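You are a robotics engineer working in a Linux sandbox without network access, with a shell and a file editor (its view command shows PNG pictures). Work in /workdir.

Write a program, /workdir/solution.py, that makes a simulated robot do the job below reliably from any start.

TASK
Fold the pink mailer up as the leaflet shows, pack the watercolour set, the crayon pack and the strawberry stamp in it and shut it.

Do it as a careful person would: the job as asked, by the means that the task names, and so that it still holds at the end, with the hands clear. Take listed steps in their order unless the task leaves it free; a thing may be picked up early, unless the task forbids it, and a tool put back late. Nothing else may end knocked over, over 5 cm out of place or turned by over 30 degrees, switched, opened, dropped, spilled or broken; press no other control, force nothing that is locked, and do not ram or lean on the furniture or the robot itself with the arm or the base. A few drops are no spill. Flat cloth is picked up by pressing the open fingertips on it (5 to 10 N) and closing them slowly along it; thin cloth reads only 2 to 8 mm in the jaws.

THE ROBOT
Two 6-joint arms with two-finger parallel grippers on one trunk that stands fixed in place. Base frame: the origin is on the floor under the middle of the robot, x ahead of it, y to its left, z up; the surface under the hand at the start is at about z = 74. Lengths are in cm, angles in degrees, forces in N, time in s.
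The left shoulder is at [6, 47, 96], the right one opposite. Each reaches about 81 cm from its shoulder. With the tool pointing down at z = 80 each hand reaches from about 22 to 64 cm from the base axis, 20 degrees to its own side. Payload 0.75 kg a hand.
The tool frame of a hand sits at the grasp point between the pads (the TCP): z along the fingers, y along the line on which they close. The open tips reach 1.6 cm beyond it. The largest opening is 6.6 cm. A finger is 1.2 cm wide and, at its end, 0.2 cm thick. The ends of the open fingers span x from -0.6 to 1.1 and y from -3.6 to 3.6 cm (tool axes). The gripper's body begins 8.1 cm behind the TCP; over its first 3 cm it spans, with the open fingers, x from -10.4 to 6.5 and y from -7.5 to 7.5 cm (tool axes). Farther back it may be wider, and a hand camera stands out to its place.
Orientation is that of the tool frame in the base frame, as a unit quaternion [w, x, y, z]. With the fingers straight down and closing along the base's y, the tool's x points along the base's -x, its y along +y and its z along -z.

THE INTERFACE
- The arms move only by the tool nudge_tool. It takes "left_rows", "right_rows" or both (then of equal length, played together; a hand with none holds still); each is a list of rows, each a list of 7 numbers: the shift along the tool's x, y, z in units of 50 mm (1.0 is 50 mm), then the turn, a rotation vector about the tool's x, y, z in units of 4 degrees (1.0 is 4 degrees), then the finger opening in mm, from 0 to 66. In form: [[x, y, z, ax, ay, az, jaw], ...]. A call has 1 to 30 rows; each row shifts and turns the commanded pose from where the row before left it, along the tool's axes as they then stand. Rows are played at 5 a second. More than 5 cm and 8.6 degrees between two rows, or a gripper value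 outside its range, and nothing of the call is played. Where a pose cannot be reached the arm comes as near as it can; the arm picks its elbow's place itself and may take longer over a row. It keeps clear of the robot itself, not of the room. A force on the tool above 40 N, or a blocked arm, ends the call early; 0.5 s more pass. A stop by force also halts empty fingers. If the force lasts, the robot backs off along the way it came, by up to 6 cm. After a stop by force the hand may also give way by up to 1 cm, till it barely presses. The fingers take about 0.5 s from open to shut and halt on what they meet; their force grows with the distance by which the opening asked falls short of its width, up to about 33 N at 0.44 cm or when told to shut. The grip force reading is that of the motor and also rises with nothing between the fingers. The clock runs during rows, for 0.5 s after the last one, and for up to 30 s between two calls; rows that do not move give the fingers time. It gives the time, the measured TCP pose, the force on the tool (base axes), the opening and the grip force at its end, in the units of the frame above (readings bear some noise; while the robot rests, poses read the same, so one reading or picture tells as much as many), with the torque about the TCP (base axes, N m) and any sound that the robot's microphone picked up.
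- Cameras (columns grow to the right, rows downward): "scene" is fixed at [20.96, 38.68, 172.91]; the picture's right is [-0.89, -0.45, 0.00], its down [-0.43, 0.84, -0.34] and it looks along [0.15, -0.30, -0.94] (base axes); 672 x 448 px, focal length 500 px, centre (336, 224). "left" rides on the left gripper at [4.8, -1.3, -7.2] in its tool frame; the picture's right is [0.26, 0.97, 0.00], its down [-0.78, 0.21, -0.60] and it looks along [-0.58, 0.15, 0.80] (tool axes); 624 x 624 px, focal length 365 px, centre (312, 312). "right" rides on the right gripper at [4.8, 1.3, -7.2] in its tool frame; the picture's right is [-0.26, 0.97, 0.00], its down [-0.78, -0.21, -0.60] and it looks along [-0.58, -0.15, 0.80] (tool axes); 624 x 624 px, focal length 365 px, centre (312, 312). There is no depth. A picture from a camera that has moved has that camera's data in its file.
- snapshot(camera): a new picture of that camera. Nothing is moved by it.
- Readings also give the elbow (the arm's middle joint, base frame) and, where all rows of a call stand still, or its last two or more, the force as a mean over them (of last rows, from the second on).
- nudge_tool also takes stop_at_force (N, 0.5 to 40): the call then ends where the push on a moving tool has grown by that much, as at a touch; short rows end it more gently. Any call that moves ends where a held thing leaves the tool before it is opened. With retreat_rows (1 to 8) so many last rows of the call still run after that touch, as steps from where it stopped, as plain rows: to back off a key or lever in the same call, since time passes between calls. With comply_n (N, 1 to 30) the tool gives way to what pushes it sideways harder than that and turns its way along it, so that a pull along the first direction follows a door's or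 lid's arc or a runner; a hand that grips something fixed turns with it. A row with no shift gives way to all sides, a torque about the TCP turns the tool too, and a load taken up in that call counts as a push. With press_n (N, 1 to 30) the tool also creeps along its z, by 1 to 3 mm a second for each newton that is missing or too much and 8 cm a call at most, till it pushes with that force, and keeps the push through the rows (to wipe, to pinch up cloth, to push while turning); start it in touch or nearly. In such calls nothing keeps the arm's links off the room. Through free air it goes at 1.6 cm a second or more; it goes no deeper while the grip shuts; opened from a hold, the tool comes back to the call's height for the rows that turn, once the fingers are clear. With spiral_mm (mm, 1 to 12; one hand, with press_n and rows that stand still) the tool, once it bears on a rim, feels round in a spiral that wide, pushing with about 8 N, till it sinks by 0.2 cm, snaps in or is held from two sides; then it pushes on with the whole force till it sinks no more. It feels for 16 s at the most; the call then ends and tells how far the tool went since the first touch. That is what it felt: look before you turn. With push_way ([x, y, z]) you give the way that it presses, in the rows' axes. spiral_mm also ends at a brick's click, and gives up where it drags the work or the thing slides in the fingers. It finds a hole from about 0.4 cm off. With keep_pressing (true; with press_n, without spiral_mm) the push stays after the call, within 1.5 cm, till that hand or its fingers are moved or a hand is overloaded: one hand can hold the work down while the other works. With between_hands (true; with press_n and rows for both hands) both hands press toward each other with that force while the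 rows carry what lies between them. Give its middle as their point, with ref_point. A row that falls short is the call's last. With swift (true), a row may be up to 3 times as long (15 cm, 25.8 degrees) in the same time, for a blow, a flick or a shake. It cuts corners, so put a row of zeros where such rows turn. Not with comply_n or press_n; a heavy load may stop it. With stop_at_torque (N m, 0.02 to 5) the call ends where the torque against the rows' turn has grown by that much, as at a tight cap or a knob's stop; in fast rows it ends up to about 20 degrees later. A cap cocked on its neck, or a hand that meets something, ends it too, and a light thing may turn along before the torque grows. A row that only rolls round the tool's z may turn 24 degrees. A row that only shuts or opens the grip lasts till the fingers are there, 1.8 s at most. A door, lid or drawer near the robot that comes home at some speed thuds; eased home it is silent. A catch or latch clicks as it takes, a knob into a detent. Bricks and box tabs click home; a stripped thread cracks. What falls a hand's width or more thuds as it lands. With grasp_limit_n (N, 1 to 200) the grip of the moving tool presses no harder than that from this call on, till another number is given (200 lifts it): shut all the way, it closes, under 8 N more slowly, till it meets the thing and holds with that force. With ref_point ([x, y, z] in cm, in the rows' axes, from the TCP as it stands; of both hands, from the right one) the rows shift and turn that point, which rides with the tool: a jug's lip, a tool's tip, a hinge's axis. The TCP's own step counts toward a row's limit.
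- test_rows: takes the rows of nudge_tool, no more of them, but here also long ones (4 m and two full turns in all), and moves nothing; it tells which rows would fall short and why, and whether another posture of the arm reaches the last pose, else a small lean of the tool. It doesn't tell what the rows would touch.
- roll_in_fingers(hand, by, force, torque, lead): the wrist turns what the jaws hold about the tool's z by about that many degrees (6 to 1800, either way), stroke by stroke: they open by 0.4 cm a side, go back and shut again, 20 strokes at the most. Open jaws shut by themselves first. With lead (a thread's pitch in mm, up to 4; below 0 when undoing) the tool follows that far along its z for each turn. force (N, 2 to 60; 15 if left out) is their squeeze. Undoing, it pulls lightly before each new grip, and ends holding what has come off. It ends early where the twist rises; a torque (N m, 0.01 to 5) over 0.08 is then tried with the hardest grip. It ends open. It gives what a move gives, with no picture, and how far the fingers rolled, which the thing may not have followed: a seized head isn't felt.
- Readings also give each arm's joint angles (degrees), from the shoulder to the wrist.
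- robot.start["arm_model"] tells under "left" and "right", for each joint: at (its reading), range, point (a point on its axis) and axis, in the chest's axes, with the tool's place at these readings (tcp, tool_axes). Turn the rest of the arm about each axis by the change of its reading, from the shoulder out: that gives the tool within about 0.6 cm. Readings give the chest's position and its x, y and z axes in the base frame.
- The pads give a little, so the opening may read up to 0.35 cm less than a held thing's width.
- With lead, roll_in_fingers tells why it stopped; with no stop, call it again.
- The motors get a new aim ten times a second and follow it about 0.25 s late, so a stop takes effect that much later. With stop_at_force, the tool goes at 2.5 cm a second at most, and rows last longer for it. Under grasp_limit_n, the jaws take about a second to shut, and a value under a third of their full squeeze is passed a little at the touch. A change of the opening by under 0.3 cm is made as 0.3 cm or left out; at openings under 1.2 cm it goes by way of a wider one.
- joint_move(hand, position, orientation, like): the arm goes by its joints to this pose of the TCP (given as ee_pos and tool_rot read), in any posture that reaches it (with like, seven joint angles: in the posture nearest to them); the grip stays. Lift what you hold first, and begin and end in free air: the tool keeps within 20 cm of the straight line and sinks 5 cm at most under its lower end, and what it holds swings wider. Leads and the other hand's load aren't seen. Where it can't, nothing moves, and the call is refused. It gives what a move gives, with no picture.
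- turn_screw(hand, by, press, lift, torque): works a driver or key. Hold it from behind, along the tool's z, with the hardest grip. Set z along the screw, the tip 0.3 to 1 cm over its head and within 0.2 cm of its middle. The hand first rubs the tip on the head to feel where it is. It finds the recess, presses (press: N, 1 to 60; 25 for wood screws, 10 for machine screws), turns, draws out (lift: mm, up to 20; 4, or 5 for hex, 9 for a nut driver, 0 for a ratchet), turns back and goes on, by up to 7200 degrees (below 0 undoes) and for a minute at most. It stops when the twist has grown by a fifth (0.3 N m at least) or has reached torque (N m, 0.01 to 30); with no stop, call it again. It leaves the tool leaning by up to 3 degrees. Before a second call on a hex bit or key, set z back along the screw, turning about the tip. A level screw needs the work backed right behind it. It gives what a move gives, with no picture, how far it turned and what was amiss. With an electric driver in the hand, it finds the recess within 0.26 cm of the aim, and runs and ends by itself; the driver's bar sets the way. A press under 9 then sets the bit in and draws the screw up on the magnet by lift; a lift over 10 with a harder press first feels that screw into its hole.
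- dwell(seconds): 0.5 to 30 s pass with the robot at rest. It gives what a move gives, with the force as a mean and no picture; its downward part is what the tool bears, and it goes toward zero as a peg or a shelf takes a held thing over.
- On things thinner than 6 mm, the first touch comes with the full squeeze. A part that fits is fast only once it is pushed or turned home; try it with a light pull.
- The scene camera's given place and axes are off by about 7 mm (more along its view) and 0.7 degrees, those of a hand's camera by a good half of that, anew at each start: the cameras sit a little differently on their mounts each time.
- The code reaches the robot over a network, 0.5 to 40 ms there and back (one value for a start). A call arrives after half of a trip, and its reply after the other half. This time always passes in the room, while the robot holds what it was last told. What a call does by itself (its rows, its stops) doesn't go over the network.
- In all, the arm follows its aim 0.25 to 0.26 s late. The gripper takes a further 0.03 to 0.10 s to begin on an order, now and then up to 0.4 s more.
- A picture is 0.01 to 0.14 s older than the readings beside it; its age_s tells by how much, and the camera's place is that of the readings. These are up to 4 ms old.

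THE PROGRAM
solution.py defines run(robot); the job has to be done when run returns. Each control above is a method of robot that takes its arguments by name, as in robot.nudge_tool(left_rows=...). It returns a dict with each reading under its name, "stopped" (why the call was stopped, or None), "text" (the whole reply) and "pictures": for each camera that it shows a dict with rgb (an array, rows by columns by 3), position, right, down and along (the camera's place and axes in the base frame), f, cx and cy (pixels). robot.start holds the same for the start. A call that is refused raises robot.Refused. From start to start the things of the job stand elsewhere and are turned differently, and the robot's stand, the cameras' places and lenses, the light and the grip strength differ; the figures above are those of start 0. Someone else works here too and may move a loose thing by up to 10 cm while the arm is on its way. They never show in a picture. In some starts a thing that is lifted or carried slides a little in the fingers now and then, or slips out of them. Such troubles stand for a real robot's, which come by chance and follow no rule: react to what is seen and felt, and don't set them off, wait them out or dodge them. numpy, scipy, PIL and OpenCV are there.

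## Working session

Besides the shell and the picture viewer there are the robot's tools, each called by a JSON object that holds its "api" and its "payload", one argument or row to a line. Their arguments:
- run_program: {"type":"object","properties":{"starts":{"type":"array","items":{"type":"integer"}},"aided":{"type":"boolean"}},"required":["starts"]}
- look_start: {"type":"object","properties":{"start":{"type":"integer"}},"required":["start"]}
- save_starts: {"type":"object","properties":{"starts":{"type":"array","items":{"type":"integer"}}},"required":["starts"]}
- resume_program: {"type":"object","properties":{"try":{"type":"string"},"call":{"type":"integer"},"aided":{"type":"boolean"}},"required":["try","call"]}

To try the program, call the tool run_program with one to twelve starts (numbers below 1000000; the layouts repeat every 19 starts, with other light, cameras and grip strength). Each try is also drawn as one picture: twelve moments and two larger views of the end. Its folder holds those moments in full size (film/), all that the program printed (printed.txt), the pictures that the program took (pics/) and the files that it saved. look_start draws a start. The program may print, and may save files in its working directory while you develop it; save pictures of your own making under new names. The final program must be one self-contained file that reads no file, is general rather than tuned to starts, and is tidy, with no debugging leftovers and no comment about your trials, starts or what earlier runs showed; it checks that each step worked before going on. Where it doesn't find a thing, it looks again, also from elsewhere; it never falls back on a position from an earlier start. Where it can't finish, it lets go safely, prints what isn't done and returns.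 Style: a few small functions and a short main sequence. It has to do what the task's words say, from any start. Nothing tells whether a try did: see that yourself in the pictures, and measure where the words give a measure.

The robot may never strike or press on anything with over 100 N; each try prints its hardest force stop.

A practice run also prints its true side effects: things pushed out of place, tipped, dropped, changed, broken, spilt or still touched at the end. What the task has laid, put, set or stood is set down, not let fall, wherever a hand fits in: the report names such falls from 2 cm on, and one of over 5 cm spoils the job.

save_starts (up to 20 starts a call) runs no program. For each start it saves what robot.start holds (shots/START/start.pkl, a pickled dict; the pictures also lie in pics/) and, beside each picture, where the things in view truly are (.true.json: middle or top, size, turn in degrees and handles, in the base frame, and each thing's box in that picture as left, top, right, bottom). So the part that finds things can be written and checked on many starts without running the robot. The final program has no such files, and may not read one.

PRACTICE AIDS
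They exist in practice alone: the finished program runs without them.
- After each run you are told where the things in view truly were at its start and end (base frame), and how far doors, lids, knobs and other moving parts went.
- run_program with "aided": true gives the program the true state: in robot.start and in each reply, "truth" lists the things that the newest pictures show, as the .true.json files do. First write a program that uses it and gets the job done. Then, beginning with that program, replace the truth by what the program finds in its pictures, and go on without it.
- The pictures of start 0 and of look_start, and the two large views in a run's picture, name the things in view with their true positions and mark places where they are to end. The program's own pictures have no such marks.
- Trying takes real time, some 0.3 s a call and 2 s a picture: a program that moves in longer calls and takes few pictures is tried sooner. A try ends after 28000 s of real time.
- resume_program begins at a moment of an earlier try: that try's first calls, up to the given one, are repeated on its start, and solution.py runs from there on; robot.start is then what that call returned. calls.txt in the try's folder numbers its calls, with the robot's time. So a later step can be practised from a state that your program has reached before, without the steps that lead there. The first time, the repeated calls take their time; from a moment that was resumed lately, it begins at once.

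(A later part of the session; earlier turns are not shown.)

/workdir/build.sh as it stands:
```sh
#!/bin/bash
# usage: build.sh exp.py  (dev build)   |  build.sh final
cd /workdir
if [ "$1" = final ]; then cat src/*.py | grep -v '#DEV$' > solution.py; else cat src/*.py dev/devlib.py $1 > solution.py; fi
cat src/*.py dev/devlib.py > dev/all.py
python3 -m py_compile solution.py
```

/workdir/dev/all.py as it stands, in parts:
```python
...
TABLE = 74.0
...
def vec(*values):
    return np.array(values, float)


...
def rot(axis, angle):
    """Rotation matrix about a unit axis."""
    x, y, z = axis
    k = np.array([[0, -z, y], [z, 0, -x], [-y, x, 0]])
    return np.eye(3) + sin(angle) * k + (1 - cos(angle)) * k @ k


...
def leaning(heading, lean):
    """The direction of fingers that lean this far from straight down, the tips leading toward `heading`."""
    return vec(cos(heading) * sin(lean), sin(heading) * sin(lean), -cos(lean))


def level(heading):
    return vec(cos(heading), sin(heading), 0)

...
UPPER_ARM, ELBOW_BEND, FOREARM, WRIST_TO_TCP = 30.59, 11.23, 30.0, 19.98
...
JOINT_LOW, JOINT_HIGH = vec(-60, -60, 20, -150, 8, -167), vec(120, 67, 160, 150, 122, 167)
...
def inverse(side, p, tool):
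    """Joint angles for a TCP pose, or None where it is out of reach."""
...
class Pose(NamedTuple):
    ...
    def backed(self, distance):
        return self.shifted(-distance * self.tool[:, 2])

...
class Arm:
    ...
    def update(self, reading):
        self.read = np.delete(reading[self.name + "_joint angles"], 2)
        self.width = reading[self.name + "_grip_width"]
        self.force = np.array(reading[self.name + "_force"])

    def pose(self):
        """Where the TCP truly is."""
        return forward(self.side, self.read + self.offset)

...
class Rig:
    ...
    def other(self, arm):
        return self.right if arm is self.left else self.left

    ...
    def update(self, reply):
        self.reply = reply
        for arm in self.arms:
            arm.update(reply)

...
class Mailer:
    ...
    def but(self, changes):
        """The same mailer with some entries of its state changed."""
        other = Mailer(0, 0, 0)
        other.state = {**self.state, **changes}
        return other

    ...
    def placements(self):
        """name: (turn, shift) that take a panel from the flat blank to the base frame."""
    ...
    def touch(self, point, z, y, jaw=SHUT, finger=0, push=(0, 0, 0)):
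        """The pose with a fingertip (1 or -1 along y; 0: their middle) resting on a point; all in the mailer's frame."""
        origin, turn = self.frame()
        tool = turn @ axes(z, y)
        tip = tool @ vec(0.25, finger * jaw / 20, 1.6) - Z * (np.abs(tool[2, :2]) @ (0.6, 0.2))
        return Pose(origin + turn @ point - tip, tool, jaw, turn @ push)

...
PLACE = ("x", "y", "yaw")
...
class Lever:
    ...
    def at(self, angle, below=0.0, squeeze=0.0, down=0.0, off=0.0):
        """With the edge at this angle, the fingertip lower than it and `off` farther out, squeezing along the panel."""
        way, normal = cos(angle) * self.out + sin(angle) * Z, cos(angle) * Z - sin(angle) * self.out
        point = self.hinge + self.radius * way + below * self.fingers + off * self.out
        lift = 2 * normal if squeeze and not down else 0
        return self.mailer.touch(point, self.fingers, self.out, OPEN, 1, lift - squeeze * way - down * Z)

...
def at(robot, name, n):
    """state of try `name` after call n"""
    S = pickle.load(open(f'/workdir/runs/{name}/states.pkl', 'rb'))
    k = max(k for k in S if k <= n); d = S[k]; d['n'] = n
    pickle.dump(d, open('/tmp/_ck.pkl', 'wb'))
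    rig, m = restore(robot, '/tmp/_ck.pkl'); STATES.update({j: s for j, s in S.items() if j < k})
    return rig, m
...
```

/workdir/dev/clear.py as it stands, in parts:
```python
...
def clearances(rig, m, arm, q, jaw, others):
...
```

```bash
cd /workdir; cat src/e_fold.py; cat dev/devlib.py dev/e16.py dev/dry.py dev/dryf.sh dev/clear.py
```

```text
# ---------------------------------------------------------------- folding

PLACE = ("x", "y", "yaw")


def look(rig, mailer, *creases):
    """Update the mailer's place, and the angles of these creases, from a scene picture."""
    view = View(rig)
    place = {"x": 1.5, "y": 1.5, "yaw": 4}
    fit_mailer([view], mailer, place, (20, 12, 8))
    for name in creases:
        scan([view], mailer, name, range(0, 100, 4))
    errors = fit_mailer([view], mailer, {**place, **dict.fromkeys(creases, 5)}, (8, 4))
    report(rig, mailer, view, errors, creases)  #DEV


def drag(rig, mailer, goal, spot):
    """Slide the mailer to (x, y, yaw) with a fingertip on either side of it, at (u, +-v)."""
    for _ in range(4):
        start = vec(*(mailer.state[name] for name in PLACE))
        if np.all(np.abs(goal - start) < (1.2, 1.2, 3)):
            return

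        def press(arm, share, height, force=0):
            moved = mailer.but(dict(zip(PLACE, start + (goal - start) * share)))
            heading = -78 * arm.side - moved.state["yaw"]
            return moved.touch((spot[0], spot[1] * arm.side, height), leaning(heading, 22), level(heading + 90),
                               push=(0, 0, -force))

        rig.approach({arm: [press(arm, 0, 8), press(arm, 0, 1.5)] for arm in rig.arms})
        rig.move({arm: [press(arm, 0, CARD), press(arm, 0, CARD, 5)] for arm in rig.arms}, 0.5)
        rig.move({arm: [press(arm, share, CARD, 5) for share in np.linspace(0, 1, 7)] for arm in rig.arms})
        for _ in range(2):
            behind = {arm: (arm.goal().p - arm.pose()[0]) * (1, 1, 0) for arm in rig.arms}
            for arm in rig.arms:
                arm.sag = arm.sag + behind[arm]
            rig.move({arm: [press(arm, 1, CARD, 5)] * 2 for arm in rig.arms})
        where(rig, mailer, "dragged")  #DEV
        for arm in rig.arms:
            arm.sag = np.zeros(3)
        rig.move({arm: [press(arm, 1, CARD), press(arm, 1, 8)] for arm in rig.arms})
        mailer.state.update(zip(PLACE, goal))
        park(rig)
        look(rig, mailer)
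    raise Trouble("the mailer doesn't slide into place")


class Lever:
    """Poses in which the trailing finger of an open hand pries up a panel by its edge."""

    def __init__(self, mailer, name, edge, aside=0):
        _, hinge, axis, _ = PANELS[name]
        self.mailer, self.out = mailer, np.cross(Z, axis)
        self.radius = (vec(*edge, 0) - hinge) @ self.out
        self.hinge = vec(*edge, 0) - self.radius * self.out
        self.fingers = rot(self.out, aside) @ (-cos(8) * Z - sin(8) * self.out)

    def at(self, angle, below=0.0, squeeze=0.0, down=0.0, off=0.0):
        """With the edge at this angle, the fingertip lower than it and `off` farther out, squeezing along the panel."""
        way, normal = cos(angle) * self.out + sin(angle) * Z, cos(angle) * Z - sin(angle) * self.out
        point = self.hinge + self.radius * way + below * self.fingers + off * self.out
        lift = 2 * normal if squeeze and not down else 0
        return self.mailer.touch(point, self.fingers, self.out, OPEN, 1, lift - squeeze * way - down * Z)

    def near(self, angle):
        """Poses in free air that lead to the edge."""
        below = min(self.radius * sin(angle), 1.5)
        return [self.at(angle, -12, off=-3), self.at(angle, -3, off=-0.5),
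                self.at(angle, min(below, self.radius * sin(angle) - 1.2), off=1)]

    def stroke(self, start, end):
        """Poses that take up the edge and raise it. Off the table only the friction of a hard squeeze can do that."""
        below = min(self.radius * sin(start), 1.5)
        down, squeeze = (4, 8) if below < 0.6 else (0, 5)
        return [self.at(start, below, 0, down, 0.7), self.at(start, below, squeeze, down)] + [
            self.at(angle, below, np.interp(angle, (45, 80), (squeeze, 1))) for angle in np.linspace(start, end, 13)[1:]]

    def away(self, angle):
        return [self.at(0.8 * angle, 1), self.at(0.5 * angle, 1, off=1), self.at(0.5 * angle, -3, off=0.5),
                self.at(0.5 * angle, -10, off=-3)]


def hold(rig, arm, mailer, spot, lean=45):
    """Press the mailer on the table at (u, v)."""
    def press(height, load=0):
        return mailer.touch((*spot, height), leaning(-90 * arm.side, lean), X * arm.side, 20, 0, (0, 0, -load))

    rig.approach({arm: [press(1.3).backed(12), press(1.3)]})
    rig.move({arm: [press(CARD), press(CARD, 12)]}, 0.5)


def let_go(rig, arm):
    rig.move({arm: [arm.goal().shifted(0), arm.goal().shifted(Z), arm.goal().backed(12).shifted(Z)]})
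    park(rig, arm)


def pry(rig, arm, lever, start, end):
    """Raise a panel from one angle to another, while the other hand holds the mailer down in line with the push."""
    other = rig.other(arm)
    rig.approach({arm: lever.near(start)})
    stroke, held = lever.stroke(start, end), other.goal()
    rig.move({arm: stroke, other: [held._replace(push=held.push - pose.push * (0.25, 0.25, 0)) for pose in stroke]}, 0.4)
    truth(rig, "lifted", arm); where(rig, lever.mailer)  #DEV


def raise_panel(rig, arm, mailer, name, edge, spot, enough, lean=45):
    """Pry a panel up, again and again, till it stays at least so far up."""
    for _ in range(5):
        start = max(mailer.state[name], 0)
        if start >= enough:
            return
        end, lever = 40 if start < 8 else 85, Lever(mailer, name, edge)
        hold(rig, rig.other(arm), mailer, spot, lean)
        pry(rig, arm, lever, start, end)
        rig.wait(2)
        rig.move({arm: lever.away(end)})
        park(rig, arm)
        let_go(rig, rig.other(arm))
        look(rig, mailer, name)
    raise Trouble(f"the {name} doesn't come up")


def swing_back_wall(rig, mailer, angle):
    """Take the left wing and swing the lid with the back wall up to this angle."""
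    start, wing = mailer.state["back"], mailer.state["wing", 1]

    def grip(back, jaw=SHUT, lead=0):
        swung = mailer.but({"back": back, ("wing", 1): np.interp(back, (start, start + 55), (wing, 0))})
        pose = swung.pinch(("wing", 1), (22, 14), -Y, Z, jaw)
        return pose._replace(tool=rot(mailer.frame()[1][:, 1], lead) @ pose.tool)

    left, right = rig.arms
    hold(rig, right, mailer, (4.5, -19))
    rig.approach({left: [grip(start, 40).backed(10), grip(start, 40).backed(4)]})
    rig.move({left: [grip(start, 40), *[grip(start)] * 3]})
    truth(rig, "pinched"); where(rig, mailer)  #DEV
    rig.move({left: [grip(back, SHUT, -8) for back in np.linspace(start, angle, 20)[1:]]}, 0.8)
    truth(rig, "swung"); where(rig, mailer)  #DEV
    rig.wait(6)
    rest = 0.55 * angle
    rig.move({left: [grip(back) for back in np.linspace(angle, rest, 8)]})
    rig.move({left: [grip(rest, 45), grip(rest, 45).backed(8)]})
    park(rig, left)
    let_go(rig, right)
    mailer.state.update({"back": rest, ("wing", 1): 15})
    look(rig, mailer, "back", ("wing", 1))


def fold_front_wall(rig, mailer):
    """Pry the front wall up and push it well over."""
    left, right = rig.arms
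    for _ in range(3):
        raise_panel(rig, left, mailer, "front", (-13.3, -3.5), (2, -6.5), 12)
        if mailer.state["front"] > 72:
            return
        lever = Lever(mailer, "front", (-13.3, -2.3), 21)
        hold(rig, right, mailer, (2.5, -9.5))
        pry(rig, left, lever, mailer.state["front"], 137)
        rig.wait(6)
        truth(rig, "over", left); where(rig, mailer)  #DEV
        rig.move({left: [lever.at(angle, 1.5) for angle in (120, 100, 80, 65)] + [lever.at(65, -7)]})
        park(rig, left)
        let_go(rig, right)
        look(rig, mailer, "front")
    raise Trouble("the front wall doesn't stay up")


def turn_ear(rig, arm, mailer, name, angle=148):
    """Push an ear round its crease from outside, well past square."""
    ear, back = (name, arm.side), name == "back ear"

    def push(turned, off=0.5):
        turn, shift = mailer.but({**dict.fromkeys(PLACE, 0), ear: turned}).placements()[ear]
        point = shift + turn @ vec(9.6 if back else -9.6, 14.8 * arm.side, -off) - TABLE * Z
        heading = arm.side * np.interp(turned, (30, 140), (-90, -58) if back else (-90, -100))
        if back:
            return mailer.touch(point, leaning(heading, np.interp(turned, (60, 140), (52, 42))), arm.side * level(heading))
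        return mailer.touch(point, leaning(heading, 42), level(heading + 90))

    start = mailer.state[ear]
    rig.approach({arm: [push(start, 1.8).backed(10), push(start, 1.8)]})
    rig.move({arm: [push(turned) for turned in np.linspace(start, angle, 13)]}, 0.8)
    rig.wait(4)
    truth(rig, "ear", arm); where(rig, mailer)  #DEV
    rig.move({arm: [push(turned) for turned in np.linspace(angle, 70, 6)] + [push(70).backed(10)]})
    park(rig, arm)
    mailer.state[ear] = 82


def fold_ears(rig, mailer):
    for arm in rig.arms:
        hold(rig, rig.other(arm), mailer, *(((-1, -7), 30) if arm.side > 0 else ((-1, 4), 20)))
        for name in ("back ear", "front ear"):
            turn_ear(rig, arm, mailer, name)
        let_go(rig, rig.other(arm))
        look(rig, mailer)

import pickle, os, sys, time
np.set_printoptions(precision=2, suppress=True, linewidth=200)
class Counted:
    def __init__(self, robot, n=0):
        self._r, self.n, self.start, self.Refused = robot, n, robot.start, robot.Refused
    def __getattr__(self, name):
        f = getattr(self._r, name)
        def g(**k):
            self.n += 1
            return f(**k)
        return g
def checkpoint(tag, rig, mailer, **extra):
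    d = dict(arms=[dict(a.__dict__) for a in rig.arms], rig={k: v for k, v in rig.__dict__.items() if k not in ('robot', 'left', 'right', 'arms', 'views', 'reply', 'm')}, mailer=dict(mailer.__dict__), n=rig.robot.n, extra=extra)
    pickle.dump(d, open(f'ck_{tag}.pkl', 'wb')); print('CHECKPOINT', tag, 'call', rig.robot.n)
def restore(robot, path):
    d = pickle.load(open(path, 'rb'))
    rig = Rig.__new__(Rig); rig.__dict__.update(d['rig']); rig.robot = Counted(robot, d['n']) if robot else None
    rig.arms = []
    for a in d['arms']:
        arm = Arm.__new__(Arm); arm.push = np.zeros(3); arm.__dict__.update(a); rig.arms.append(arm)
    rig.left, rig.right = rig.arms
    m = Mailer(0, 0, 0); m.__dict__.update(d['mailer'])
    return rig, m
def overlay(view, mailer, name=None):
    im = view.rgb.copy()
    for o in mailer.outlines():
        o = in_front(o, view)
        if len(o) > 2: cv2.polylines(im, [np.round(np.clip(view.project(o), -3e3, 3e3) * 8).astype(np.int32)], True, (0, 255, 0), 1, cv2.LINE_AA, 3)
    if name: cv2.imwrite(name, im[..., ::-1])
    return im
def dump_views(name, views, mailer):
    pickle.dump(([dict({k: v for k, v in v.__dict__.items() if k not in ('rig', 'arm')}, armname=v.arm.name if v.arm else None) for v in views], dict(mailer.state)), open(name, 'wb'))
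def load_views(name, rig):
    ds, st = pickle.load(open(name, 'rb')); out = []
    for d in ds:
        v = View.__new__(View); v.__dict__.update(d); v.rig = rig; v.arm = getattr(rig, d['armname']) if d['armname'] else None; out.append(v)
    m = Mailer(0, 0, 0); m.state.update(st)
    return out, m
def short(n):
    w = n.replace('pink mailer', '').split()
    return ''.join(x[0] for x in w).upper() if len(w) > 1 else (w[0] if w else 'box')
KEYS = {'front ear': 'front ear', 'back ear': 'back ear', 'lid wing': 'wing', 'outer wall': 'outer', 'wall top': 'top', 'inner wall': 'inner'}
def true_state(T, yaw0):
    st = {}; axis = {}; piv = {}; cen = {}
    for t in T:
        if t['name'] == 'pink mailer': st.update(x=t['centre'][0], y=t['centre'][1], yaw=wrap(t['yaw'] + 90), tilt=t['tilt'])
        if 'now' in t and t['name'].startswith('pink'):
            w = t['name'].replace('pink mailer ', '').split(); s = {'left': 1, 'right': -1}.get(w[0])
            key = (KEYS[' '.join(w[1:])], s) if s else {'front wall': 'front', 'back wall': 'back', 'lid': 'lid'}.get(' '.join(w), 'tuck')
            st[key] = t['now']; axis[key] = np.array(t['axis']) * (s or 1); piv[key] = np.array(t['pivot']); cen[key] = np.array(t['centre'])
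    Tm = rot(Z, st.get('yaw', yaw0))
    def elev(name):
        for s in (1, -1):
            if (name, s) in axis: a = Tm.T @ axis[name, s]; return np.degrees(np.arctan2(a[2], a[0]))
    if 'back' not in st and elev('back ear') is not None: st['back'] = elev('back ear')
    if 'front' not in st and elev('front ear') is not None: st['front'] = -elev('front ear')
    if 'lid' not in st and 'back' in st and elev('wing') is not None: st['lid'] = wrap(elev('wing') - st['back'])
    for s in (1, -1):
        for k in ('top', 'inner'):
            if (k, s) in piv and ('outer', s) not in st and k == 'top' and 'x' in st:
                a = Tm.T @ (piv[k, s] - (st['x'], st['y'], 74.15)); st['outer', s] = np.degrees(np.arctan2(a[2], a[1] * s - 10.83))
    return st
def show(st):
    n = lambda k: k if isinstance(k, str) else 'LR'[k[1] < 0] + ''.join(w[0] for w in k[0].split())
    return ' '.join(f"{n(k)}={v:.{1 if k in ('x', 'y') else 0}f}" for k, v in st.items() if abs(v) > 2.5 or k in ('x', 'y', 'yaw'))
def truth(rig, tag='', *arms):
    T = []
    for a in arms or (None,): v = View(rig, a); T += rig.truth or []
    st = true_state(T, rig.m.state['yaw']); rig.true = st
    print(f'[{tag}] #{rig.robot.n}', show({k: st[k] for k in ['x', 'y', 'yaw', 'tilt', *PANELS] if k in st}))
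    return v
def where(rig, mailer, tag='', *arms):
    o, T = mailer.frame()
    print(f'  ({tag})', *[f"{a.name[0]} miss {(T.T @ (a.pose()[0] - a.goal()[0])).round(1)} {np.linalg.norm(to_rotvec(a.pose()[1].T @ a.goal()[1])):.0f}deg F {a.force.round()} w {a.width}" for a in arms or rig.arms])
def tipat(arm, m, finger=0):
    o, T = m.frame(); p, R = arm.pose()
    return T.T @ (p + R @ vec(0.25, finger * arm.width / 2, 1.6) - o)
def relook(rig, m, tag='', arms=(None,), extra={}):
    v = truth(rig, tag, *arms[::-1])
    m.state.update({k: x for k, x in rig.true.items() if k != 'tilt'})
    e = fit_mailer([v], m, {'x': 1, 'y': 1, 'yaw': 3, **extra}, (12, 8, 4))
    print('    fit', len(e), np.median(np.abs(e)).round(2), np.round([m.state[k] for k in ('x', 'y', 'yaw', *extra)], 2))
    return v
STATES = {}
def _state(rig):
    import copy
    return copy.deepcopy(dict(arms=[dict(a.__dict__) for a in rig.arms], rig={k: v for k, v in rig.__dict__.items() if k not in ('robot', 'left', 'right', 'arms', 'views', 'reply', 'm', 'truth')}, mailer=dict(rig.m.__dict__), n=rig.robot.n))
def _save(rig):
    if getattr(rig, 'm', None) is not None and hasattr(rig.robot, 'n'):
        STATES[rig.robot.n] = _state(rig); pickle.dump(STATES, open('states.pkl', 'wb'))
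_play = Rig.play
def _play2(self, tracks, **o):
    _save(self); r = _play(self, tracks, **o); _save(self); return r
Rig.play = _play2
def at(robot, name, n):
    """state of try `name` after call n"""
    S = pickle.load(open(f'/workdir/runs/{name}/states.pkl', 'rb'))
    k = max(k for k in S if k <= n); d = S[k]; d['n'] = n
    pickle.dump(d, open('/tmp/_ck.pkl', 'wb'))
    rig, m = restore(robot, '/tmp/_ck.pkl'); STATES.update({j: s for j, s in S.items() if j < k})
    return rig, m
_restore = restore
def restore(robot, path):
    rig, m = _restore(robot, path); rig.m = m; return rig, m

_update = Rig.update
def _update2(self, reply):
    _update(self, reply)
    for l in reply['text'].split('\n'):
        if any(w in l for w in ('sound', 'click', 'heard', 'thud', 'microphone')): print('  SOUND', self.robot.n if hasattr(self.robot, 'n') else '', l[:150])
Rig.update = _update2
def report(rig, m, view, errors, creases):
    st = true_state(rig.truth or [], m.state['yaw']); rig.true = st
    print(f'[look] #{rig.robot.n}', show({k: m.state[k] for k in ('x', 'y', 'yaw', *creases)}), f'n={len(errors)} e={np.median(np.abs(errors)):.2f} | true', show({k: st[k] for k in ['x', 'y', 'yaw', 'tilt', *PANELS] if k in st}))
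    _save(rig)
def run(robot):
    rig, m = at(robot, '040_start5', 156)
    m.state.update({'front': 91, 'back': 77, 'lid': 4, ('front ear', 1): -31, ('front ear', -1): -31})
    fold_ears(rig, m)
"""kinematic dry run of solution.py: catches unreachable poses, typos and tight clearances"""
import sys, os, io, contextlib, traceback
os.makedirs('/tmp/dry', exist_ok=True); os.chdir('/tmp/dry')
g = {'__name__': 'sol', 'DRY': True}
exec(compile(open('/workdir/solution.py').read(), 'solution.py', 'exec'), g)
exec(open('/workdir/dev/clear.py').read(), g)
np = g['np']; LIM = float(sys.argv[1]) if len(sys.argv) > 1 else 1.2
class Fake:
    start = {}; Refused = Exception
    def __getattr__(self, n): return lambda **k: {}
margins = []; notes = {}
def play(self, tracks, **o):
    where = [f for f in traceback.extract_stack() if f.filename == 'solution.py' and f.name not in ('move', 'approach', 'park', 'run')][-2:]
    tag = '/'.join(f'{f.name}:{f.lineno}' for f in where)
    n = max(len(t) for t in tracks.values())
    for i in range(n):
        for arm, track in tracks.items():
            q, jaw, arm.push = track[min(i, len(track) - 1)]
            arm.aim = arm.read = q; arm.jaw = jaw; arm.width = jaw / 10
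            d = np.minimum(q - g['JOINT_LOW'], g['JOINT_HIGH'] - q); margins.append((round(d.min()), tag, arm.name, int(d.argmin()) + 1, q.round(0)))
        if LIM > 0 and (i % 2 == 0 or i == n - 1):
            for arm in tracks:
                other = self.left if arm is self.right else self.right
                O = np.vstack(list(g['hand_points'](other, other.aim, other.jaw).values()))
                for k, c in g['clearances'](self, self.m, arm, arm.aim, arm.jaw, O).items():
                    if c < (LIM + 1.5 if k[1] in ('plate', 'other hand') else LIM - 0.7 if k[0] == 'finger' else LIM): d = notes.setdefault((tag, arm.name[0]), {}); d[k] = min(c, d.get(k, 9))
    self.reply = {'text': '', 'stopped': None}
    return True
g["Rig"].align = lambda s, a: None; g["Rig"].play = play; g['Rig'].update = lambda s, r: None
for n in ('truth', 'relook', 'checkpoint', 'where', 'look', 'check', 'report'): g[n] = lambda *a, **k: None
def look(rig, m, *creases):
    for c in creases:
        if c in LOOK: m.state[c] = LOOK[c].pop(0) if LOOK[c] else m.state[c]
LOOK = g.get('DRY_LOOK', {}); g['look'] = look
g.update(g.get('DRY_STUBS', {}))
buf = io.StringIO()
try:
    with contextlib.redirect_stdout(buf): g['run'](Fake())
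    print('dry ok; least margin', min(margins, key=lambda x: x[0]) if margins else None)
except Exception:
    print(''.join(l for l in traceback.format_exc().splitlines(True)[-12:] if '^^' not in l and '~~' not in l))
for (tag, a), d in notes.items(): print(tag, a, '; '.join(f"{k[0]}-{k[1] if isinstance(k[1], str) else k[1][0] + ' ' + 'LR'[k[1][1] < 0]} {c:.1f}" for k, c in d.items()))
#!/bin/bash
cd /workdir; ./build.sh $1 && python3 dev/dry.py $2 | grep -v '^drag:.*\(dummy-wing\|finger-back ear\|rail-plate 2\)'
"""hand model and clearances (dev only); exec'd into the solution's globals"""
def _box(x, y, z, s=1.0):
    g = np.stack(np.meshgrid(*[np.linspace(a, b, max(2, int((b - a) / s) + 1)) for a, b in (x, y, z)], indexing='ij'), -1)
    k = np.ones(g.shape[:3], bool); k[1:-1, 1:-1, 1:-1] = False
    return g[k]
_BODY = {'rail': _box((-2.3, 2.3), (-7.5, 7.5), (-11.1, -8.1)), 'cam': _box((2, 6.5), (-3, 3), (-11, -6.8)), 'dummy': _box((-10.4, -2), (-2.6, 2.6), (-13, -8.1)), 'wrist': _box((-3, 3), (-3, 3), (-23, -11), 1.5)}
def hand_points(arm, q, jaw):
    p, T = forward(arm.side, q + arm.offset); parts = dict(_BODY)
    t = np.linspace(0.35, 1, 8)
    parts['finger'] = np.array([(0.25 + a * (0.6 + 1.1 * k), s * (jaw / 20 + b * (0.2 + 2.2 * k)), 1.6 - 9.7 * k) for k in t for a in (-1, 1) for b in (0, 1) for s in (-1, 1)])
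    out = {k: p + v @ T.T for k, v in parts.items()}
    w = p - T[:, 2] * WRIST_TO_TCP; qq = q + arm.offset
    e = vec(6, 47 * arm.side, 96) + rot(Z, -arm.side * qq[0]) @ rot(Y, qq[1] + ELBOW_BEND) @ Z * UPPER_ARM
    out['forearm'] = np.array([w + (e - w) * k + d * 3 for k in np.linspace(0, 0.7, 12) for d in np.vstack([np.eye(3), -np.eye(3)])])
    return out
def _poly_dist(P, outline):
    a, b = outline, np.roll(outline, -1, 0); d = b - a
    t = np.clip(((P[:, None, :2] - a[:, :2]) * d[:, :2]).sum(-1) / (d[:, :2] ** 2).sum(-1), 0, 1)
    dist = np.linalg.norm(P[:, None, :2] - a[:, :2] - t[..., None] * d[:, :2], axis=-1).min(1)
    cross = ((a[:, 1] > P[:, None, 1]) != (b[:, 1] > P[:, None, 1])) & (P[:, None, 0] < a[:, 0] + (P[:, None, 1] - a[:, 1]) * d[:, 0] / (d[:, 1] + 1e-12))
    return np.hypot(np.where(cross.sum(1) % 2, 0, dist), P[:, 2] - 0.15)
def clearances(rig, m, arm, q, jaw, others):
    out = {}; H = hand_points(arm, q, jaw); pl = m.placements()
    for part, P in H.items():
        if part != 'finger': out[part, 'table'] = P[:, 2].min() - TABLE
        out[part, 'plate'] = np.hypot(np.maximum(P[:, 0] - 19.5, 0), np.maximum(np.maximum(P[:, 2] - 89, 84 - P[:, 2]), 0)).min()
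        for name, (_, _, _, o) in PANELS.items():
            T, s = pl[name]
            if abs(T[2, 2]) > 0.999 and abs((s + T @ o[0])[2] - TABLE) < 0.5: continue
            out[part, name] = _poly_dist((P - s) @ T, o).min()
        if others is not None: out[part, 'other hand'] = np.linalg.norm(P[::3, None] - others[::3], axis=-1).min()
    return out
```

```bash
cd /workdir; ls runs/040_start5 runs/040_start5/film runs/040_start5/pics | head -70; tail -30 runs/040_start5/printed.txt; cat last.sh; cat dev/mont.py dev/crop.py
```

```text
runs/040_start5:
calls.txt
film
film.png
pics
printed.txt
solution.py
states.pkl

runs/040_start5/film:
00_70s.png
01_93s.png
02_113s.png
03_137s.png
04_165s.png
05_199s.png
06_237s.png
07_280s.png
08_335s.png
09_377s.png
10_416s.png
11_445s.png

runs/040_start5/pics:
161_scene.json
161_scene.png
170_left.json
170_left.png
172_left.json
172_left.png
178_scene.json
178_scene.png
185_scene.json
185_scene.png
188_scene.json
188_scene.png
196_scene.json
196_scene.png
[lifted] #132 x=41.5 y=12.4 yaw=-4 front=149 back=42 Lfe=-34 Rfe=-34
  () l miss [-0.9 -0.3  0.1] 1deg F [-21.  13.  18.] w 6.6 r miss [ 0.  -0.3 -0.3] 1deg F [-5. -1. 22.] w 1.95
[over] #134 x=41.5 y=12.4 yaw=-4 front=156 back=42 Lfe=-60 Rfe=-60
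  () l miss [-0.6 -0.3 -0.4] 1deg F [-12.   5.  10.] w 6.6 r miss [ 0.  -0.3 -0.2] 1deg F [ 6.  4. 22.] w 1.95
[look] #139 x=41.3 y=12.0 yaw=-4 front=77 n=346 e=0.10 | true x=41.6 y=12.4 yaw=-4 front=91 back=42 Lfe=-31 Lw=16
[pinched] #146 x=41.6 y=12.4 yaw=-4 front=91 back=42 Lw=14 Rfe=-31
  () l miss [ 0.1  0.  -0.1] 1deg F [-14.   1.   5.] w 0.2 r miss [-0.   0.  -0.3] 0deg F [ 7.  6. 21.] w 2.01
[swung] #149 x=41.3 y=12.4 yaw=-3 front=91 back=137 lid=17 Lfe=-31
  () l miss [0.2 0.  0.1] 1deg F [ 7. -2.  3.] w 0.23 r miss [-0.1 -0.  -0.2] 0deg F [ 4.  3. 24.] w 2.01
[look] #156 x=40.9 y=11.9 yaw=-3 back=80 Lw=15 n=298 e=0.07 | true x=41.2 y=12.3 yaw=-3 front=91 back=77 lid=4 Lfe=-31 Lw=14
#!/bin/bash
d=$(ls -d /workdir/runs/*/ | tail -1); echo $d; grep -v '^   settle' $d/printed.txt | tail -n ${1:-60}
import sys
from PIL import Image, ImageDraw
def mont(files,out='/tmp/m.png',cols=3,rot=True,scale=1.0):
    ims=[]
    for f in files:
        im=Image.open(f).convert('RGB')
        if rot and im.size[0]==im.size[1]: im=im.rotate(180)
        if scale!=1: im=im.resize((int(im.size[0]*scale),int(im.size[1]*scale)),Image.LANCZOS)
        ImageDraw.Draw(im).text((3,3),f.split('/')[-1],fill=(255,255,0))
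        ims.append(im)
    w=max(i.size[0] for i in ims);h=max(i.size[1] for i in ims)
    cols=min(cols,len(ims))
    W=Image.new('RGB',(w*cols,h*((len(ims)+cols-1)//cols)))
    for j,im in enumerate(ims): W.paste(im,((j%cols)*w,(j//cols)*h))
    W.save(out)
if __name__=='__main__':
    mont(sys.argv[4:],sys.argv[1],int(sys.argv[2]),scale=float(sys.argv[3]))
"""crop.py out x0 y0 x1 y1 scale files..."""
import sys
from PIL import Image, ImageDraw
box=tuple(map(int,sys.argv[2:6])); s=float(sys.argv[6]); ims=[]
for f in sys.argv[7:]:
    im=Image.open(f).convert('RGB').crop(box); im=im.resize((int(im.size[0]*s),int(im.size[1]*s)),Image.LANCZOS); ImageDraw.Draw(im).text((3,3),f.split('/')[-1],fill=(255,255,0)); ims.append(im)
c=min(len(ims),max(1,1400//ims[0].size[0])); w,h=ims[0].size
W=Image.new('RGB',(w*c,h*((len(ims)+c-1)//c)))
for j,im in enumerate(ims): W.paste(im,(j%c*w,j//c*h))
W.save(sys.argv[1])
```

View /workdir/start0/pics/000_scene.png

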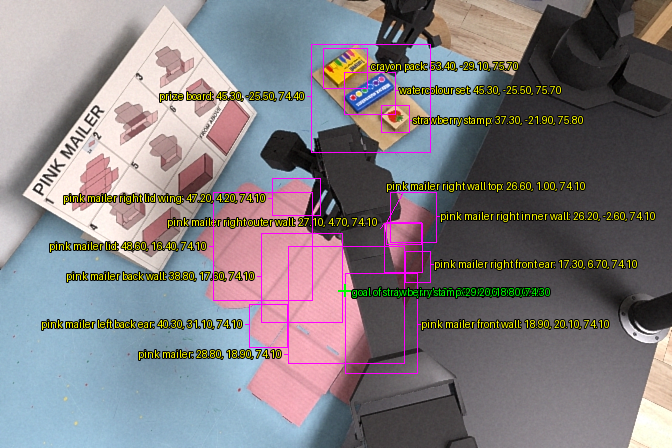

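```bash
cd /workdir; python3 dev/crop.py /tmp/c.png 130 130 480 448 2.2 runs/040_start5/pics/196_scene.png; cat shots/5/pics/000_scene.true.json | head -80
```

```text
{"time_s": 0.0, "things": [{"name": "pink mailer", "centre": [31.0, 2.2, 74.1], "size": [21.6, 13.3, 0.3], "yaw": -102.0, "tilt": 0, "foot_top_z": [74.0, 74.3], "box": [308, 264, 410, 360]}, {"name": "watercolour set", "centre": [52.5, -29.1, 75.7], "size": [11.0, 5.0, 1.6], "yaw": -86.0, "tilt": 0, "foot_top_z": [74.9, 76.5], "box": [380, 138, 428, 181]}, {"name": "pink mailer inside", "top": [31.4, 2.2, 74.3], "size": [17.2, 10.6], "yaw": -102.0}, {"name": "crayon pack", "centre": [43.7, -30.0, 75.7], "size": [9.2, 5.4, 1.7], "yaw": -81.0, "tilt": 0, "foot_top_z": [74.9, 76.6], "box": [409, 163, 453, 206]}, {"name": "strawberry stamp", "centre": [61.2, -28.2, 75.8], "size": [4.5, 4.5, 1.8], "yaw": -79.0, "tilt": 0, "foot_top_z": [74.9, 76.7], "box": [365, 121, 392, 147]}, {"name": "pink mailer back wall", "centre": [40.9, 0.1, 74.1], "moves": "turns", "axis": [-0.21, -0.98, 0.0], "pivot": [37.5, 0.8, 74.1], "now": -0.0, "shut_open": [90.0, 0.0], "box": [283, 241, 383, 291]}, {"name": "pink mailer left outer wall", "centre": [34.1, 16.2, 74.1], "moves": "turns", "axis": [0.98, -0.21, 0.0], "pivot": [33.3, 12.8, 74.1], "now": 0.0, "shut_open": [90.0, 0.0], "box": [265, 307, 318, 372]}, {"name": "pink mailer left back ear", "centre": [43.6, 13.3, 74.1], "handles": [[43.7, 15.8, 74.1]], "moves": "turns", "axis": [0.98, -0.21, 0.0], "pivot": [43.2, 10.3, 74.1], "now": 0.0, "shut_open": [90.0, 0.0], "box": [261, 276, 290, 312]}, {"name": "pink mailer front wall", "centre": [21.2, 4.4, 74.1], "moves": "turns", "axis": [0.21, 0.98, 0.0], "pivot": [24.5, 3.7, 74.1], "now": 0.0, "shut_open": [90.0, 0.0], "box": [320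, 319, 417, 390]}, {"name": "pink mailer left wall top", "centre": [34.8, 19.8, 74.1], "moves": "turns", "axis": [0.98, -0.21, 0.0], "pivot": [34.8, 19.5, 74.1], "now": 0.0, "shut_open": [90.0, 0.0], "box": [263, 317, 274, 342]}, {"name": "pink mailer lid", "centre": [50.5, -2.0, 74.1], "moves": "turns", "axis": [-0.21, -0.98, 0.0], "pivot": [44.2, -0.6, 74.1], "now": 0.0, "shut_open": [90.0, 0.0], "box": [265, 192, 359, 274]}, {"name": "pink mailer right outer wall", "centre": [28.0, -11.7, 74.1], "moves": "turns", "axis": [-0.98, 0.21, 0.0], "pivot": [28.7, -8.3, 74.1], "now": 0.0, "shut_open": [90.0, 0.0], "box": [384, 252, 439, 318]}, {"name": "pink mailer right back ear", "centre": [37.9, -13.1, 74.1], "handles": [[36.9, -15.4, 74.1]], "moves": "turns", "axis": [-0.98, 0.21, 0.0], "pivot": [38.7, -10.2, 74.1], "now": 0.0, "shut_open": [90.0, 0.0], "box": [370, 234, 406, 264]}, {"name": "pink mailer left front ear", "centre": [24.2, 17.5, 74.1], "handles": [[25.1, 19.8, 74.1]], "moves": "turns", "axis": [0.98, -0.21, 0.0], "pivot": [23.4, 14.6, 74.1], "now": -0.0, "shut_open": [90.0, 0.0], "box": [294, 361, 332, 395]}, {"name": "pink mailer left lid wing", "centre": [53.2, 10.0, 74.1], "handles": [[55.1, 12.1, 74.1]], "moves": "turns", "axis": [0.98, -0.21, 0.0], "pivot": [52.4, 7.5, 74.1], "now": 0.0, "shut_open": [90.0, 0.0], "box": [246, 227, 286, 274]}, {"name": "pink mailer left inner wall", "centre": [35.6, 23.4, 74.1], "handles": [[36.2, 25.9, 74.1]], "moves": "turns", "axis": [0.98, -0.21, 0.0], "pivot": [34.9, 20.1, 74.1], "now": 0.0, "shut_open": [90.0, 0.0], "box": [235, 318, 273, 379]}]}
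```

View /tmp/c.png

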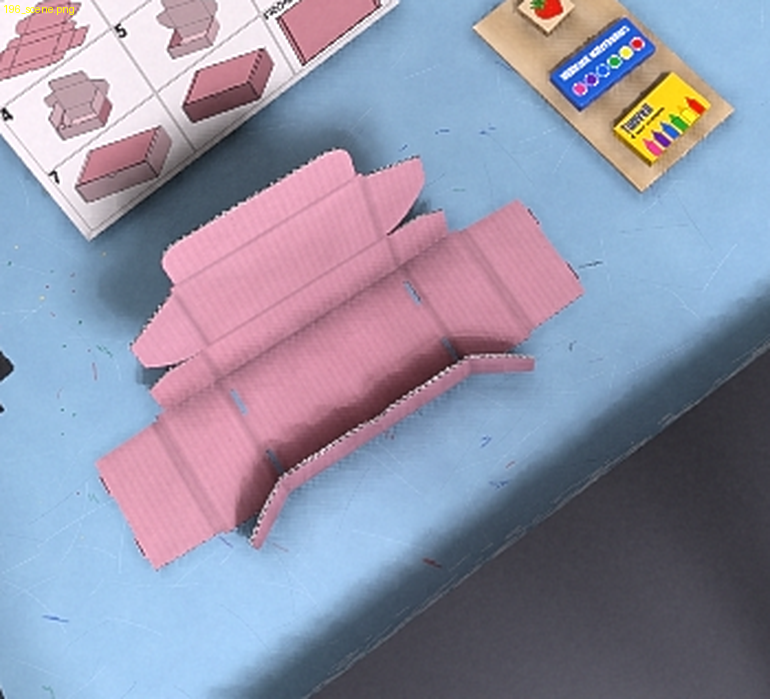

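```bash
cd /workdir; cat > dev/search.py <<'EOF'
"""offline search helpers: from search import *"""
import os, itertools
os.makedirs('/tmp/dry', exist_ok=True); os.chdir('/tmp/dry')
exec(open('/workdir/dev/all.py').read()); exec(open('/workdir/dev/clear.py').read())
def fresh(name='040_start5', n=156):
    rig, m = at(None, name, n)
    for a in rig.arms: a.offset = np.zeros(6)
    return rig, m
def margin(arm, pose):
    q = inverse(arm.side, pose.p, pose.tool)
    if q is None: return -99, None
    w = np.linalg.norm(pose.p - pose.tool[:, 2] * WRIST_TO_TCP - vec(6, 47 * arm.side, 96))
    return min(np.minimum(q - JOINT_LOW - (0, 0, 0, 0, 12, 0), JOINT_HIGH - q).min(), (60.6 - w) * 5), q
def judge(rig, cases, skip=lambda k: False, other=None, need=8):
    """cases: (arm, mailer, pose). gives (least clearance, what, least joint margin)"""
    ms = [margin(a, p) for a, m, p in cases]
    jm = min(x[0] for x in ms)
    if jm < need: return -99, 'reach', jm
    worst = (99, None)
    for (a, m, p), (_, q) in zip(cases, ms):
        O = other(a) if other else None
        for k, c in clearances(rig, m, a, q, p.jaw, O).items():
            if skip(k): continue
            c = c + 1.0 if k[0] == 'finger' else c - 1 if k[1] in ('plate', 'other hand') else c
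            if c < worst[0]: worst = (c, (a.name, k))
    return round(worst[0], 1), worst[1], round(jm)
EOF
cat > /tmp/s1.py <<'EOF'
import sys; sys.path.insert(0,'/workdir/dev')
from search import *
rig, m = fresh()
m.state.update({'x':41,'y':12.5,'yaw':0,'front': 86, 'back': 80, 'lid': 4, ('wing',1):14})
name = sys.argv[1]; back = name == 'back ear'
def cases(arm, h0, h1, l0, l1, roll):
    ear = (name, arm.side); out = []
    for turned, b in ((-15, 10), (-15, 0), (45, 0), (90, 0), (120, 0), (148, 0), (70, 10)):
        mm = m.but({ear: turned} if back else {ear: turned, ('back ear', arm.side): 82})
        turn, shift = mm.but(dict.fromkeys(PLACE, 0)).placements()[ear]
        point = shift + turn @ vec(9.6 if back else -9.6, 14.8 * arm.side, -0.5) - TABLE * Z
        h = arm.side * np.interp(turned, (0, 148), (h0, h1))
        z = leaning(h, np.interp(turned, (0, 148), (l0, l1)))
        out.append((arm, mm, mm.touch(point, z, rot(z, roll * arm.side) @ level(h + 90)).backed(b)))
    return out
for arm in rig.arms:
    res = []
    for p in itertools.product((-110, -90, -70) if back else (-110, -90, -70), (-90, -70, -50) if back else (-110, -90, -70), (35, 50) if back else (20, 35), (30, 45) if back else (20, 35), range(-180, 180, 45)):
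        r = judge(rig, cases(arm, *p), lambda k: k == ('finger', (name, arm.side)))
        if r[0] > 0: res.append((r[0], p, r[1], r[2]))
    res.sort(key=lambda r: -r[0])
    print(arm.name, len(res)); [print('  ', r) for r in res[:12]]
EOF
./build.sh dev/e16.py; (time python3 /tmp/s1.py 'back ear' > /tmp/o1) & python3 /tmp/s1.py 'front ear' > /tmp/o2; wait; cat /tmp/o1 /tmp/o2
```

```text
left 21
   (np.float64(0.2), (-110, -70, 50, 45, -180), ('left', ('rail', ('wing', 1))), 13)
   (np.float64(0.2), (-90, -70, 50, 45, -180), ('left', ('rail', ('wing', 1))), 13)
   (np.float64(0.2), (-70, -70, 50, 45, -180), ('left', ('rail', ('wing', 1))), 13)
   (np.float64(0.1), (-110, -90, 50, 45, -135), ('left', ('rail', ('wing', 1))), 16)
   (np.float64(0.1), (-110, -90, 50, 45, 135), ('left', ('cam', ('wing', 1))), 17)
   (np.float64(0.1), (-110, -70, 50, 45, 0), ('left', ('dummy', ('wing', 1))), 12)
   (np.float64(0.1), (-90, -90, 35, 45, 0), ('left', ('dummy', ('wing', 1))), 26)
   (np.float64(0.1), (-90, -90, 50, 45, 0), ('left', ('wrist', ('wing', 1))), 25)
   (np.float64(0.1), (-90, -70, 35, 45, -180), ('left', ('rail', ('wing', 1))), 13)
   (np.float64(0.1), (-90, -70, 50, 45, 0), ('left', ('rail', ('wing', 1))), 12)
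   (np.float64(0.1), (-90, -70, 50, 45, 90), ('left', ('cam', ('wing', 1))), 12)
   (np.float64(0.1), (-70, -90, 35, 45, 135), ('left', ('cam', ('wing', 1))), 14)
right 4
   (np.float64(0.2), (-90, -90, 50, 45, -180), ('right', ('rail', ('wing', -1))), 12)
   (np.float64(0.1), (-90, -90, 35, 45, -180), ('right', ('rail', ('wing', -1))), 12)
   (np.float64(0.1), (-90, -90, 50, 45, 0), ('right', ('rail', ('wing', -1))), 12)
   (np.float64(0.1), (-70, -90, 35, 30, -180), ('right', ('rail', ('wing', -1))), 8)
left 73
   (np.float64(2.7), (-110, -90, 20, 20, 135), ('left', ('finger', 'front')), 12)
   (np.float64(2.7), (-110, -90, 35, 20, 135), ('left', ('finger', 'front')), 12)
   (np.float64(2.7), (-110, -90, 35, 35, 90), ('left', ('cam', ('wing', 1))), 14)
   (np.float64(2.5), (-110, -90, 20, 35, -135), ('left', ('finger', 'front')), 15)
   (np.float64(2.5), (-110, -90, 20, 35, 135), ('left', ('finger', 'front')), 14)
   (np.float64(2.5), (-110, -90, 35, 35, 135), ('left', ('finger', 'front')), 14)
   (np.float64(2.5), (-90, -90, 20, 35, -135), ('left', ('finger', 'front')), 8)
   (np.float64(2.5), (-90, -90, 35, 20, 135), ('left', ('dummy', 'plate')), 12)
   (np.float64(2.5), (-90, -90, 35, 35, -135), ('left', ('finger', 'front')), 15)
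   (np.float64(2.5), (-90, -90, 35, 35, 135), ('left', ('finger', 'front')), 14)
   (np.float64(2.4), (-110, -90, 35, 35, -135), ('left', ('rail', ('wing', 1))), 15)
   (np.float64(2.2), (-110, -90, 20, 20, -45), ('left', ('dummy', 'lid')), 13)
right 107
   (np.float64(2.9), (-90, -90, 20, 20, -180), ('right', ('finger', 'front')), 15)
   (np.float64(2.9), (-90, -90, 20, 20, 0), ('right', ('finger', 'front')), 15)
   (np.float64(2.9), (-90, -90, 20, 35, -180), ('right', ('finger', 'front')), 13)
   (np.float64(2.9), (-90, -90, 20, 35, 0), ('right', ('finger', 'front')), 13)
   (np.float64(2.8), (-110, -90, 20, 20, -180), ('right', ('rail', ('wing', -1))), 16)
   (np.float64(2.8), (-110, -90, 20, 20, 0), ('right', ('rail', ('wing', -1))), 15)
   (np.float64(2.8), (-110, -90, 20, 35, -180), ('right', ('rail', ('wing', -1))), 13)
   (np.float64(2.8), (-110, -90, 20, 35, 0), ('right', ('rail', ('wing', -1))), 13)
   (np.float64(2.8), (-110, -90, 35, 20, -180), ('right', ('rail', ('wing', -1))), 16)
   (np.float64(2.8), (-110, -90, 35, 20, 0), ('right', ('rail', ('wing', -1))), 15)
   (np.float64(2.8), (-110, -90, 35, 35, -180), ('right', ('rail', ('wing', -1))), 13)
   (np.float64(2.8), (-110, -90, 35, 35, 0), ('right', ('rail', ('wing', -1))), 13)
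real	0m13.231s
user	0m12.332s
sys	0m0.149s
```

```bash
cd /workdir; cat > /tmp/s1.py <<'EOF'
import sys; sys.path.insert(0,'/workdir/dev')
from search import *
rig, m = fresh()
m.state.update({'x':41,'y':12.5,'yaw':0,'front': 86, 'back': 80, 'lid': 4, ('wing',1):14})
name = 'back ear'; back = True
arm = getattr(rig, sys.argv[1])
def case(arm, turned, b, h, l, roll):
    ear = (name, arm.side)
    mm = m.but({ear: turned})
    turn, shift = mm.but(dict.fromkeys(PLACE, 0)).placements()[ear]
    point = shift + turn @ vec(9.6, 14.8 * arm.side, -0.5) - TABLE * Z
    z = leaning(h * arm.side, l)
    return (arm, mm, mm.touch(point, z, level(roll * arm.side)).backed(b))
for turned in (-15, 45, 90, 145):
    res = []
    for p in itertools.product(range(-130, 1, 20), (15, 25, 35, 45, 55), range(-180, 180, 30)):
        r = judge(rig, [case(arm, turned, 0, *p)], lambda k: k == ('finger', (name, arm.side)))
        if r[0] > 0: res.append((float(r[0]), p, r[1][1][0][:3], r[2]))
    res.sort(key=lambda r: -r[0])
    print(arm.name, turned, len(res)); print(*[f'{r[0]}{r[1]}{r[2]}{r[3]}' for r in res[:24]])
EOF
(time python3 /tmp/s1.py left > /tmp/o1) & python3 /tmp/s1.py right > /tmp/o2; wait; cat /tmp/o1 /tmp/o2
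```

```text
left -15 140
3.1(-110, 45, -150)dum19 2.7(-110, 45, 30)rai19 2.7(-90, 55, 60)cam22 2.6(-130, 45, -180)dum10 2.6(-50, 55, -30)rai19 2.5(-130, 45, 0)dum10 2.5(-110, 45, 90)cam18 2.5(-110, 55, 30)cam14 2.5(-50, 55, 90)cam19 2.4(-90, 55, 30)dum23 2.4(-70, 55, 60)cam28 2.3(-130, 45, 60)rai9 2.3(-110, 55, 60)rai14 2.3(-90, 55, -90)rai22 2.3(-90, 55, 90)rai22 2.3(-70, 55, -60)rai24 2.3(-70, 55, 90)rai28 2.2(-130, 45, 120)cam10 2.2(-110, 55, 90)dum14 2.2(-70, 45, 60)dum19 2.2(-70, 55, -90)dum28 2.2(-50, 55, 150)dum20 2.1(-110, 55, -120)rai14 2.1(-70, 55, 120)rai28
left 45 156
3.4(-70, 55, 90)rai28 3.2(-70, 45, 90)dum18 3.0(-70, 55, -90)dum28 3.0(-70, 55, -60)rai28 2.9(-70, 55, 120)rai28 2.9(-50, 55, 60)rai15 2.7(-110, 55, -120)rai21 2.6(-130, 55, 30)rai13 2.6(-90, 45, -30)dum14 2.6(-70, 45, 0)dum18 2.5(-90, 55, 60)dum28 2.4(-90, 55, -90)rai28 2.4(-70, 45, 150)rai18 2.3(-90, 55, 90)rai27 2.2(-110, 55, 60)rai21 2.0(-70, 35, 0)dum11 2.0(-70, 45, -90)cam18 2.0(-70, 55, 30)dum23 2.0(-50, 55, 150)rai17 1.9(-70, 55, 60)dum28 1.9(-50, 55, 120)cam17 1.8(-130, 55, -150)cam13 1.8(-90, 55, -120)cam28 1.8(-90, 55, 120)dum28
left 90 127
2.2(-70, 55, -60)rai26 2.2(-70, 55, 30)dum21 2.0(-70, 55, 120)rai26 1.8(-90, 55, 90)rai29 1.8(-70, 45, -180)rai15 1.8(-70, 55, -90)cam26 1.7(-90, 55, 0)dum25 1.7(-70, 45, -60)rai15 1.7(-70, 45, 30)dum15 1.6(-70, 45, -150)cam15 1.6(-70, 55, 90)dum26 1.5(-90, 55, -90)cam30 1.5(-70, 45, 0)rai15 1.5(-70, 55, 150)dum26 1.3(-70, 35, -150)cam8 1.3(-70, 35, 120)rai9 1.2(-70, 35, 30)dum9 1.2(-70, 45, 120)rai15 1.1(-90, 45, -180)cam29 1.1(-90, 55, -180)dum30 1.1(-70, 55, -120)dum26 1.0(-70, 55, -150)dum26 1.0(-50, 55, -150)dum8 0.9(-90, 45, 0)rai29
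left 145 40
0.9(-70, 55, 30)rai23 0.8(-70, 55, -150)dum23 0.8(-70, 55, -60)cam23 0.7(-70, 55, 120)rai23 0.4(-70, 45, -150)rai13 0.4(-70, 45, -60)cam12 0.4(-70, 45, 30)rai12 0.4(-70, 45, 120)dum13 0.3(-70, 55, -180)rai23 0.2(-90, 35, 150)rai22 0.2(-90, 55, 0)dum28 0.2(-90, 55, 90)dum27 0.2(-70, 55, 150)rai23 0.2(-10, 15, -60)cam15 0.1(-130, 55, -60)dum12 0.1(-110, 35, 150)wri27 0.1(-90, 25, -180)rai21 0.1(-90, 25, 150)rai21 0.1(-90, 35, -180)rai22 0.1(-90, 35, 90)wri22 0.1(-90, 45, -180)cam27 0.1(-90, 45, -90)cam24 0.1(-90, 45, 150)rai27 0.1(-90, 55, -150)cam27
right -15 75
2.7(-90, 55, -120)cam11 2.7(-90, 55, 120)cam10 2.4(-90, 45, 120)rai13 2.3(-90, 55, -90)rai11 2.3(-90, 55, 90)rai10 2.2(-90, 45, 60)cam13 2.1(-90, 45, -120)rai12 1.8(-10, 55, -90)cam15 1.8(-10, 55, -60)cam15 1.7(-90, 45, -60)cam12 1.6(-10, 55, -120)cam15 1.4(-10, 45, -30)rai12 1.4(-10, 55, -150)rai15 1.3(-90, 55, -150)dum12 1.3(-90, 55, 150)dum12 1.2(-10, 45, -180)rai15 1.2(-10, 45, -60)dum15 1.2(-10, 45, 30)cam15 1.1(-90, 55, -180)dum12 1.1(-90, 55, -60)dum11 1.1(-90, 55, 60)dum12 1.1(-70, 35, 150)dum10 1.1(-10, 55, -180)rai14 1.1(-10, 55, 0)rai15
right 45 154
3.2(-90, 55, 150)cam18 2.9(-90, 55, 90)rai17 2.6(-110, 55, 120)rai9 2.6(-90, 55, -90)rai17 2.5(-90, 45, -30)rai19 2.2(-90, 45, 150)rai19 2.1(-10, 35, -30)rai19 1.9(-110, 55, 60)cam8 1.9(-90, 55, -180)dum18 1.8(-90, 55, -60)dum17 1.8(-90, 55, 60)dum18 1.8(-30, 25, -60)dum18 1.7(-110, 55, 150)dum9 1.7(-10, 25, 90)cam17 1.6(-110, 45, -120)dum10 1.6(-90, 45, -180)dum19 1.6(-90, 45, -90)rai18 1.6(-90, 55, -120)dum18 1.5(-90, 35, -90)rai18 1.4(-110, 45, 150)dum11 1.4(-90, 35, -180)dum19 1.4(-50, 25, -60)rai14 1.4(-50, 25, 120)cam14 1.4(-10, 25, 150)rai17
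right 90 147
3.1(-10, 25, 90)dum15 3.0(-10, 25, -180)rai14 3.0(-10, 25, 150)rai14 2.9(-10, 25, -30)cam15 2.9(-10, 25, 60)cam15 2.9(-10, 25, 120)cam14 2.8(-10, 25, -150)dum14 2.6(-30, 25, 90)cam19 2.5(-30, 25, 150)rai18 2.3(-90, 55, -90)dum17 2.3(-30, 25, -180)rai18 2.3(-30, 25, 0)rai9 2.3(-30, 25, 60)cam19 2.3(-30, 25, 120)cam18 2.2(-90, 55, -180)rai18 2.2(-30, 25, -30)rai18 2.1(-30, 25, -150)rai18 2.0(-10, 35, 30)rai17 1.9(-30, 35, -180)rai8 1.9(-10, 35, 60)dum17 1.9(-10, 35, 90)dum17 1.9(-10, 35, 120)dum17 1.7(-30, 35, -150)cam8 1.7(-10, 15, 90)cam10
right 145 47
2.0(-30, 35, -150)cam14 1.4(-30, 35, 120)dum14 1.3(-30, 25, 90)cam10 1.2(-30, 25, 150)rai9 1.0(-30, 25, -180)rai9 1.0(-30, 25, 0)rai10 1.0(-30, 25, 60)cam10 1.0(-30, 25, 120)cam9 0.9(-30, 25, -30)rai9 0.9(-30, 35, -180)rai14 0.9(-10, 35, -60)cam8 0.8(-30, 25, -150)rai9 0.8(-30, 35, -120)dum14 0.7(-30, 35, -30)rai14 0.7(-10, 35, 90)dum8 0.6(-30, 35, 150)rai14 0.6(-10, 35, -30)rai8 0.6(-10, 35, 60)dum8 0.5(-30, 35, 90)dum14 0.5(-10, 35, 30)dum8 0.3(-90, 55, 0)rai12 0.3(-30, 35, 30)dum10 0.2(-90, 55, -180)rai12 0.2(-90, 55, -90)dum11
real	0m11.270s
user	0m11.011s
sys	0m0.061s
```

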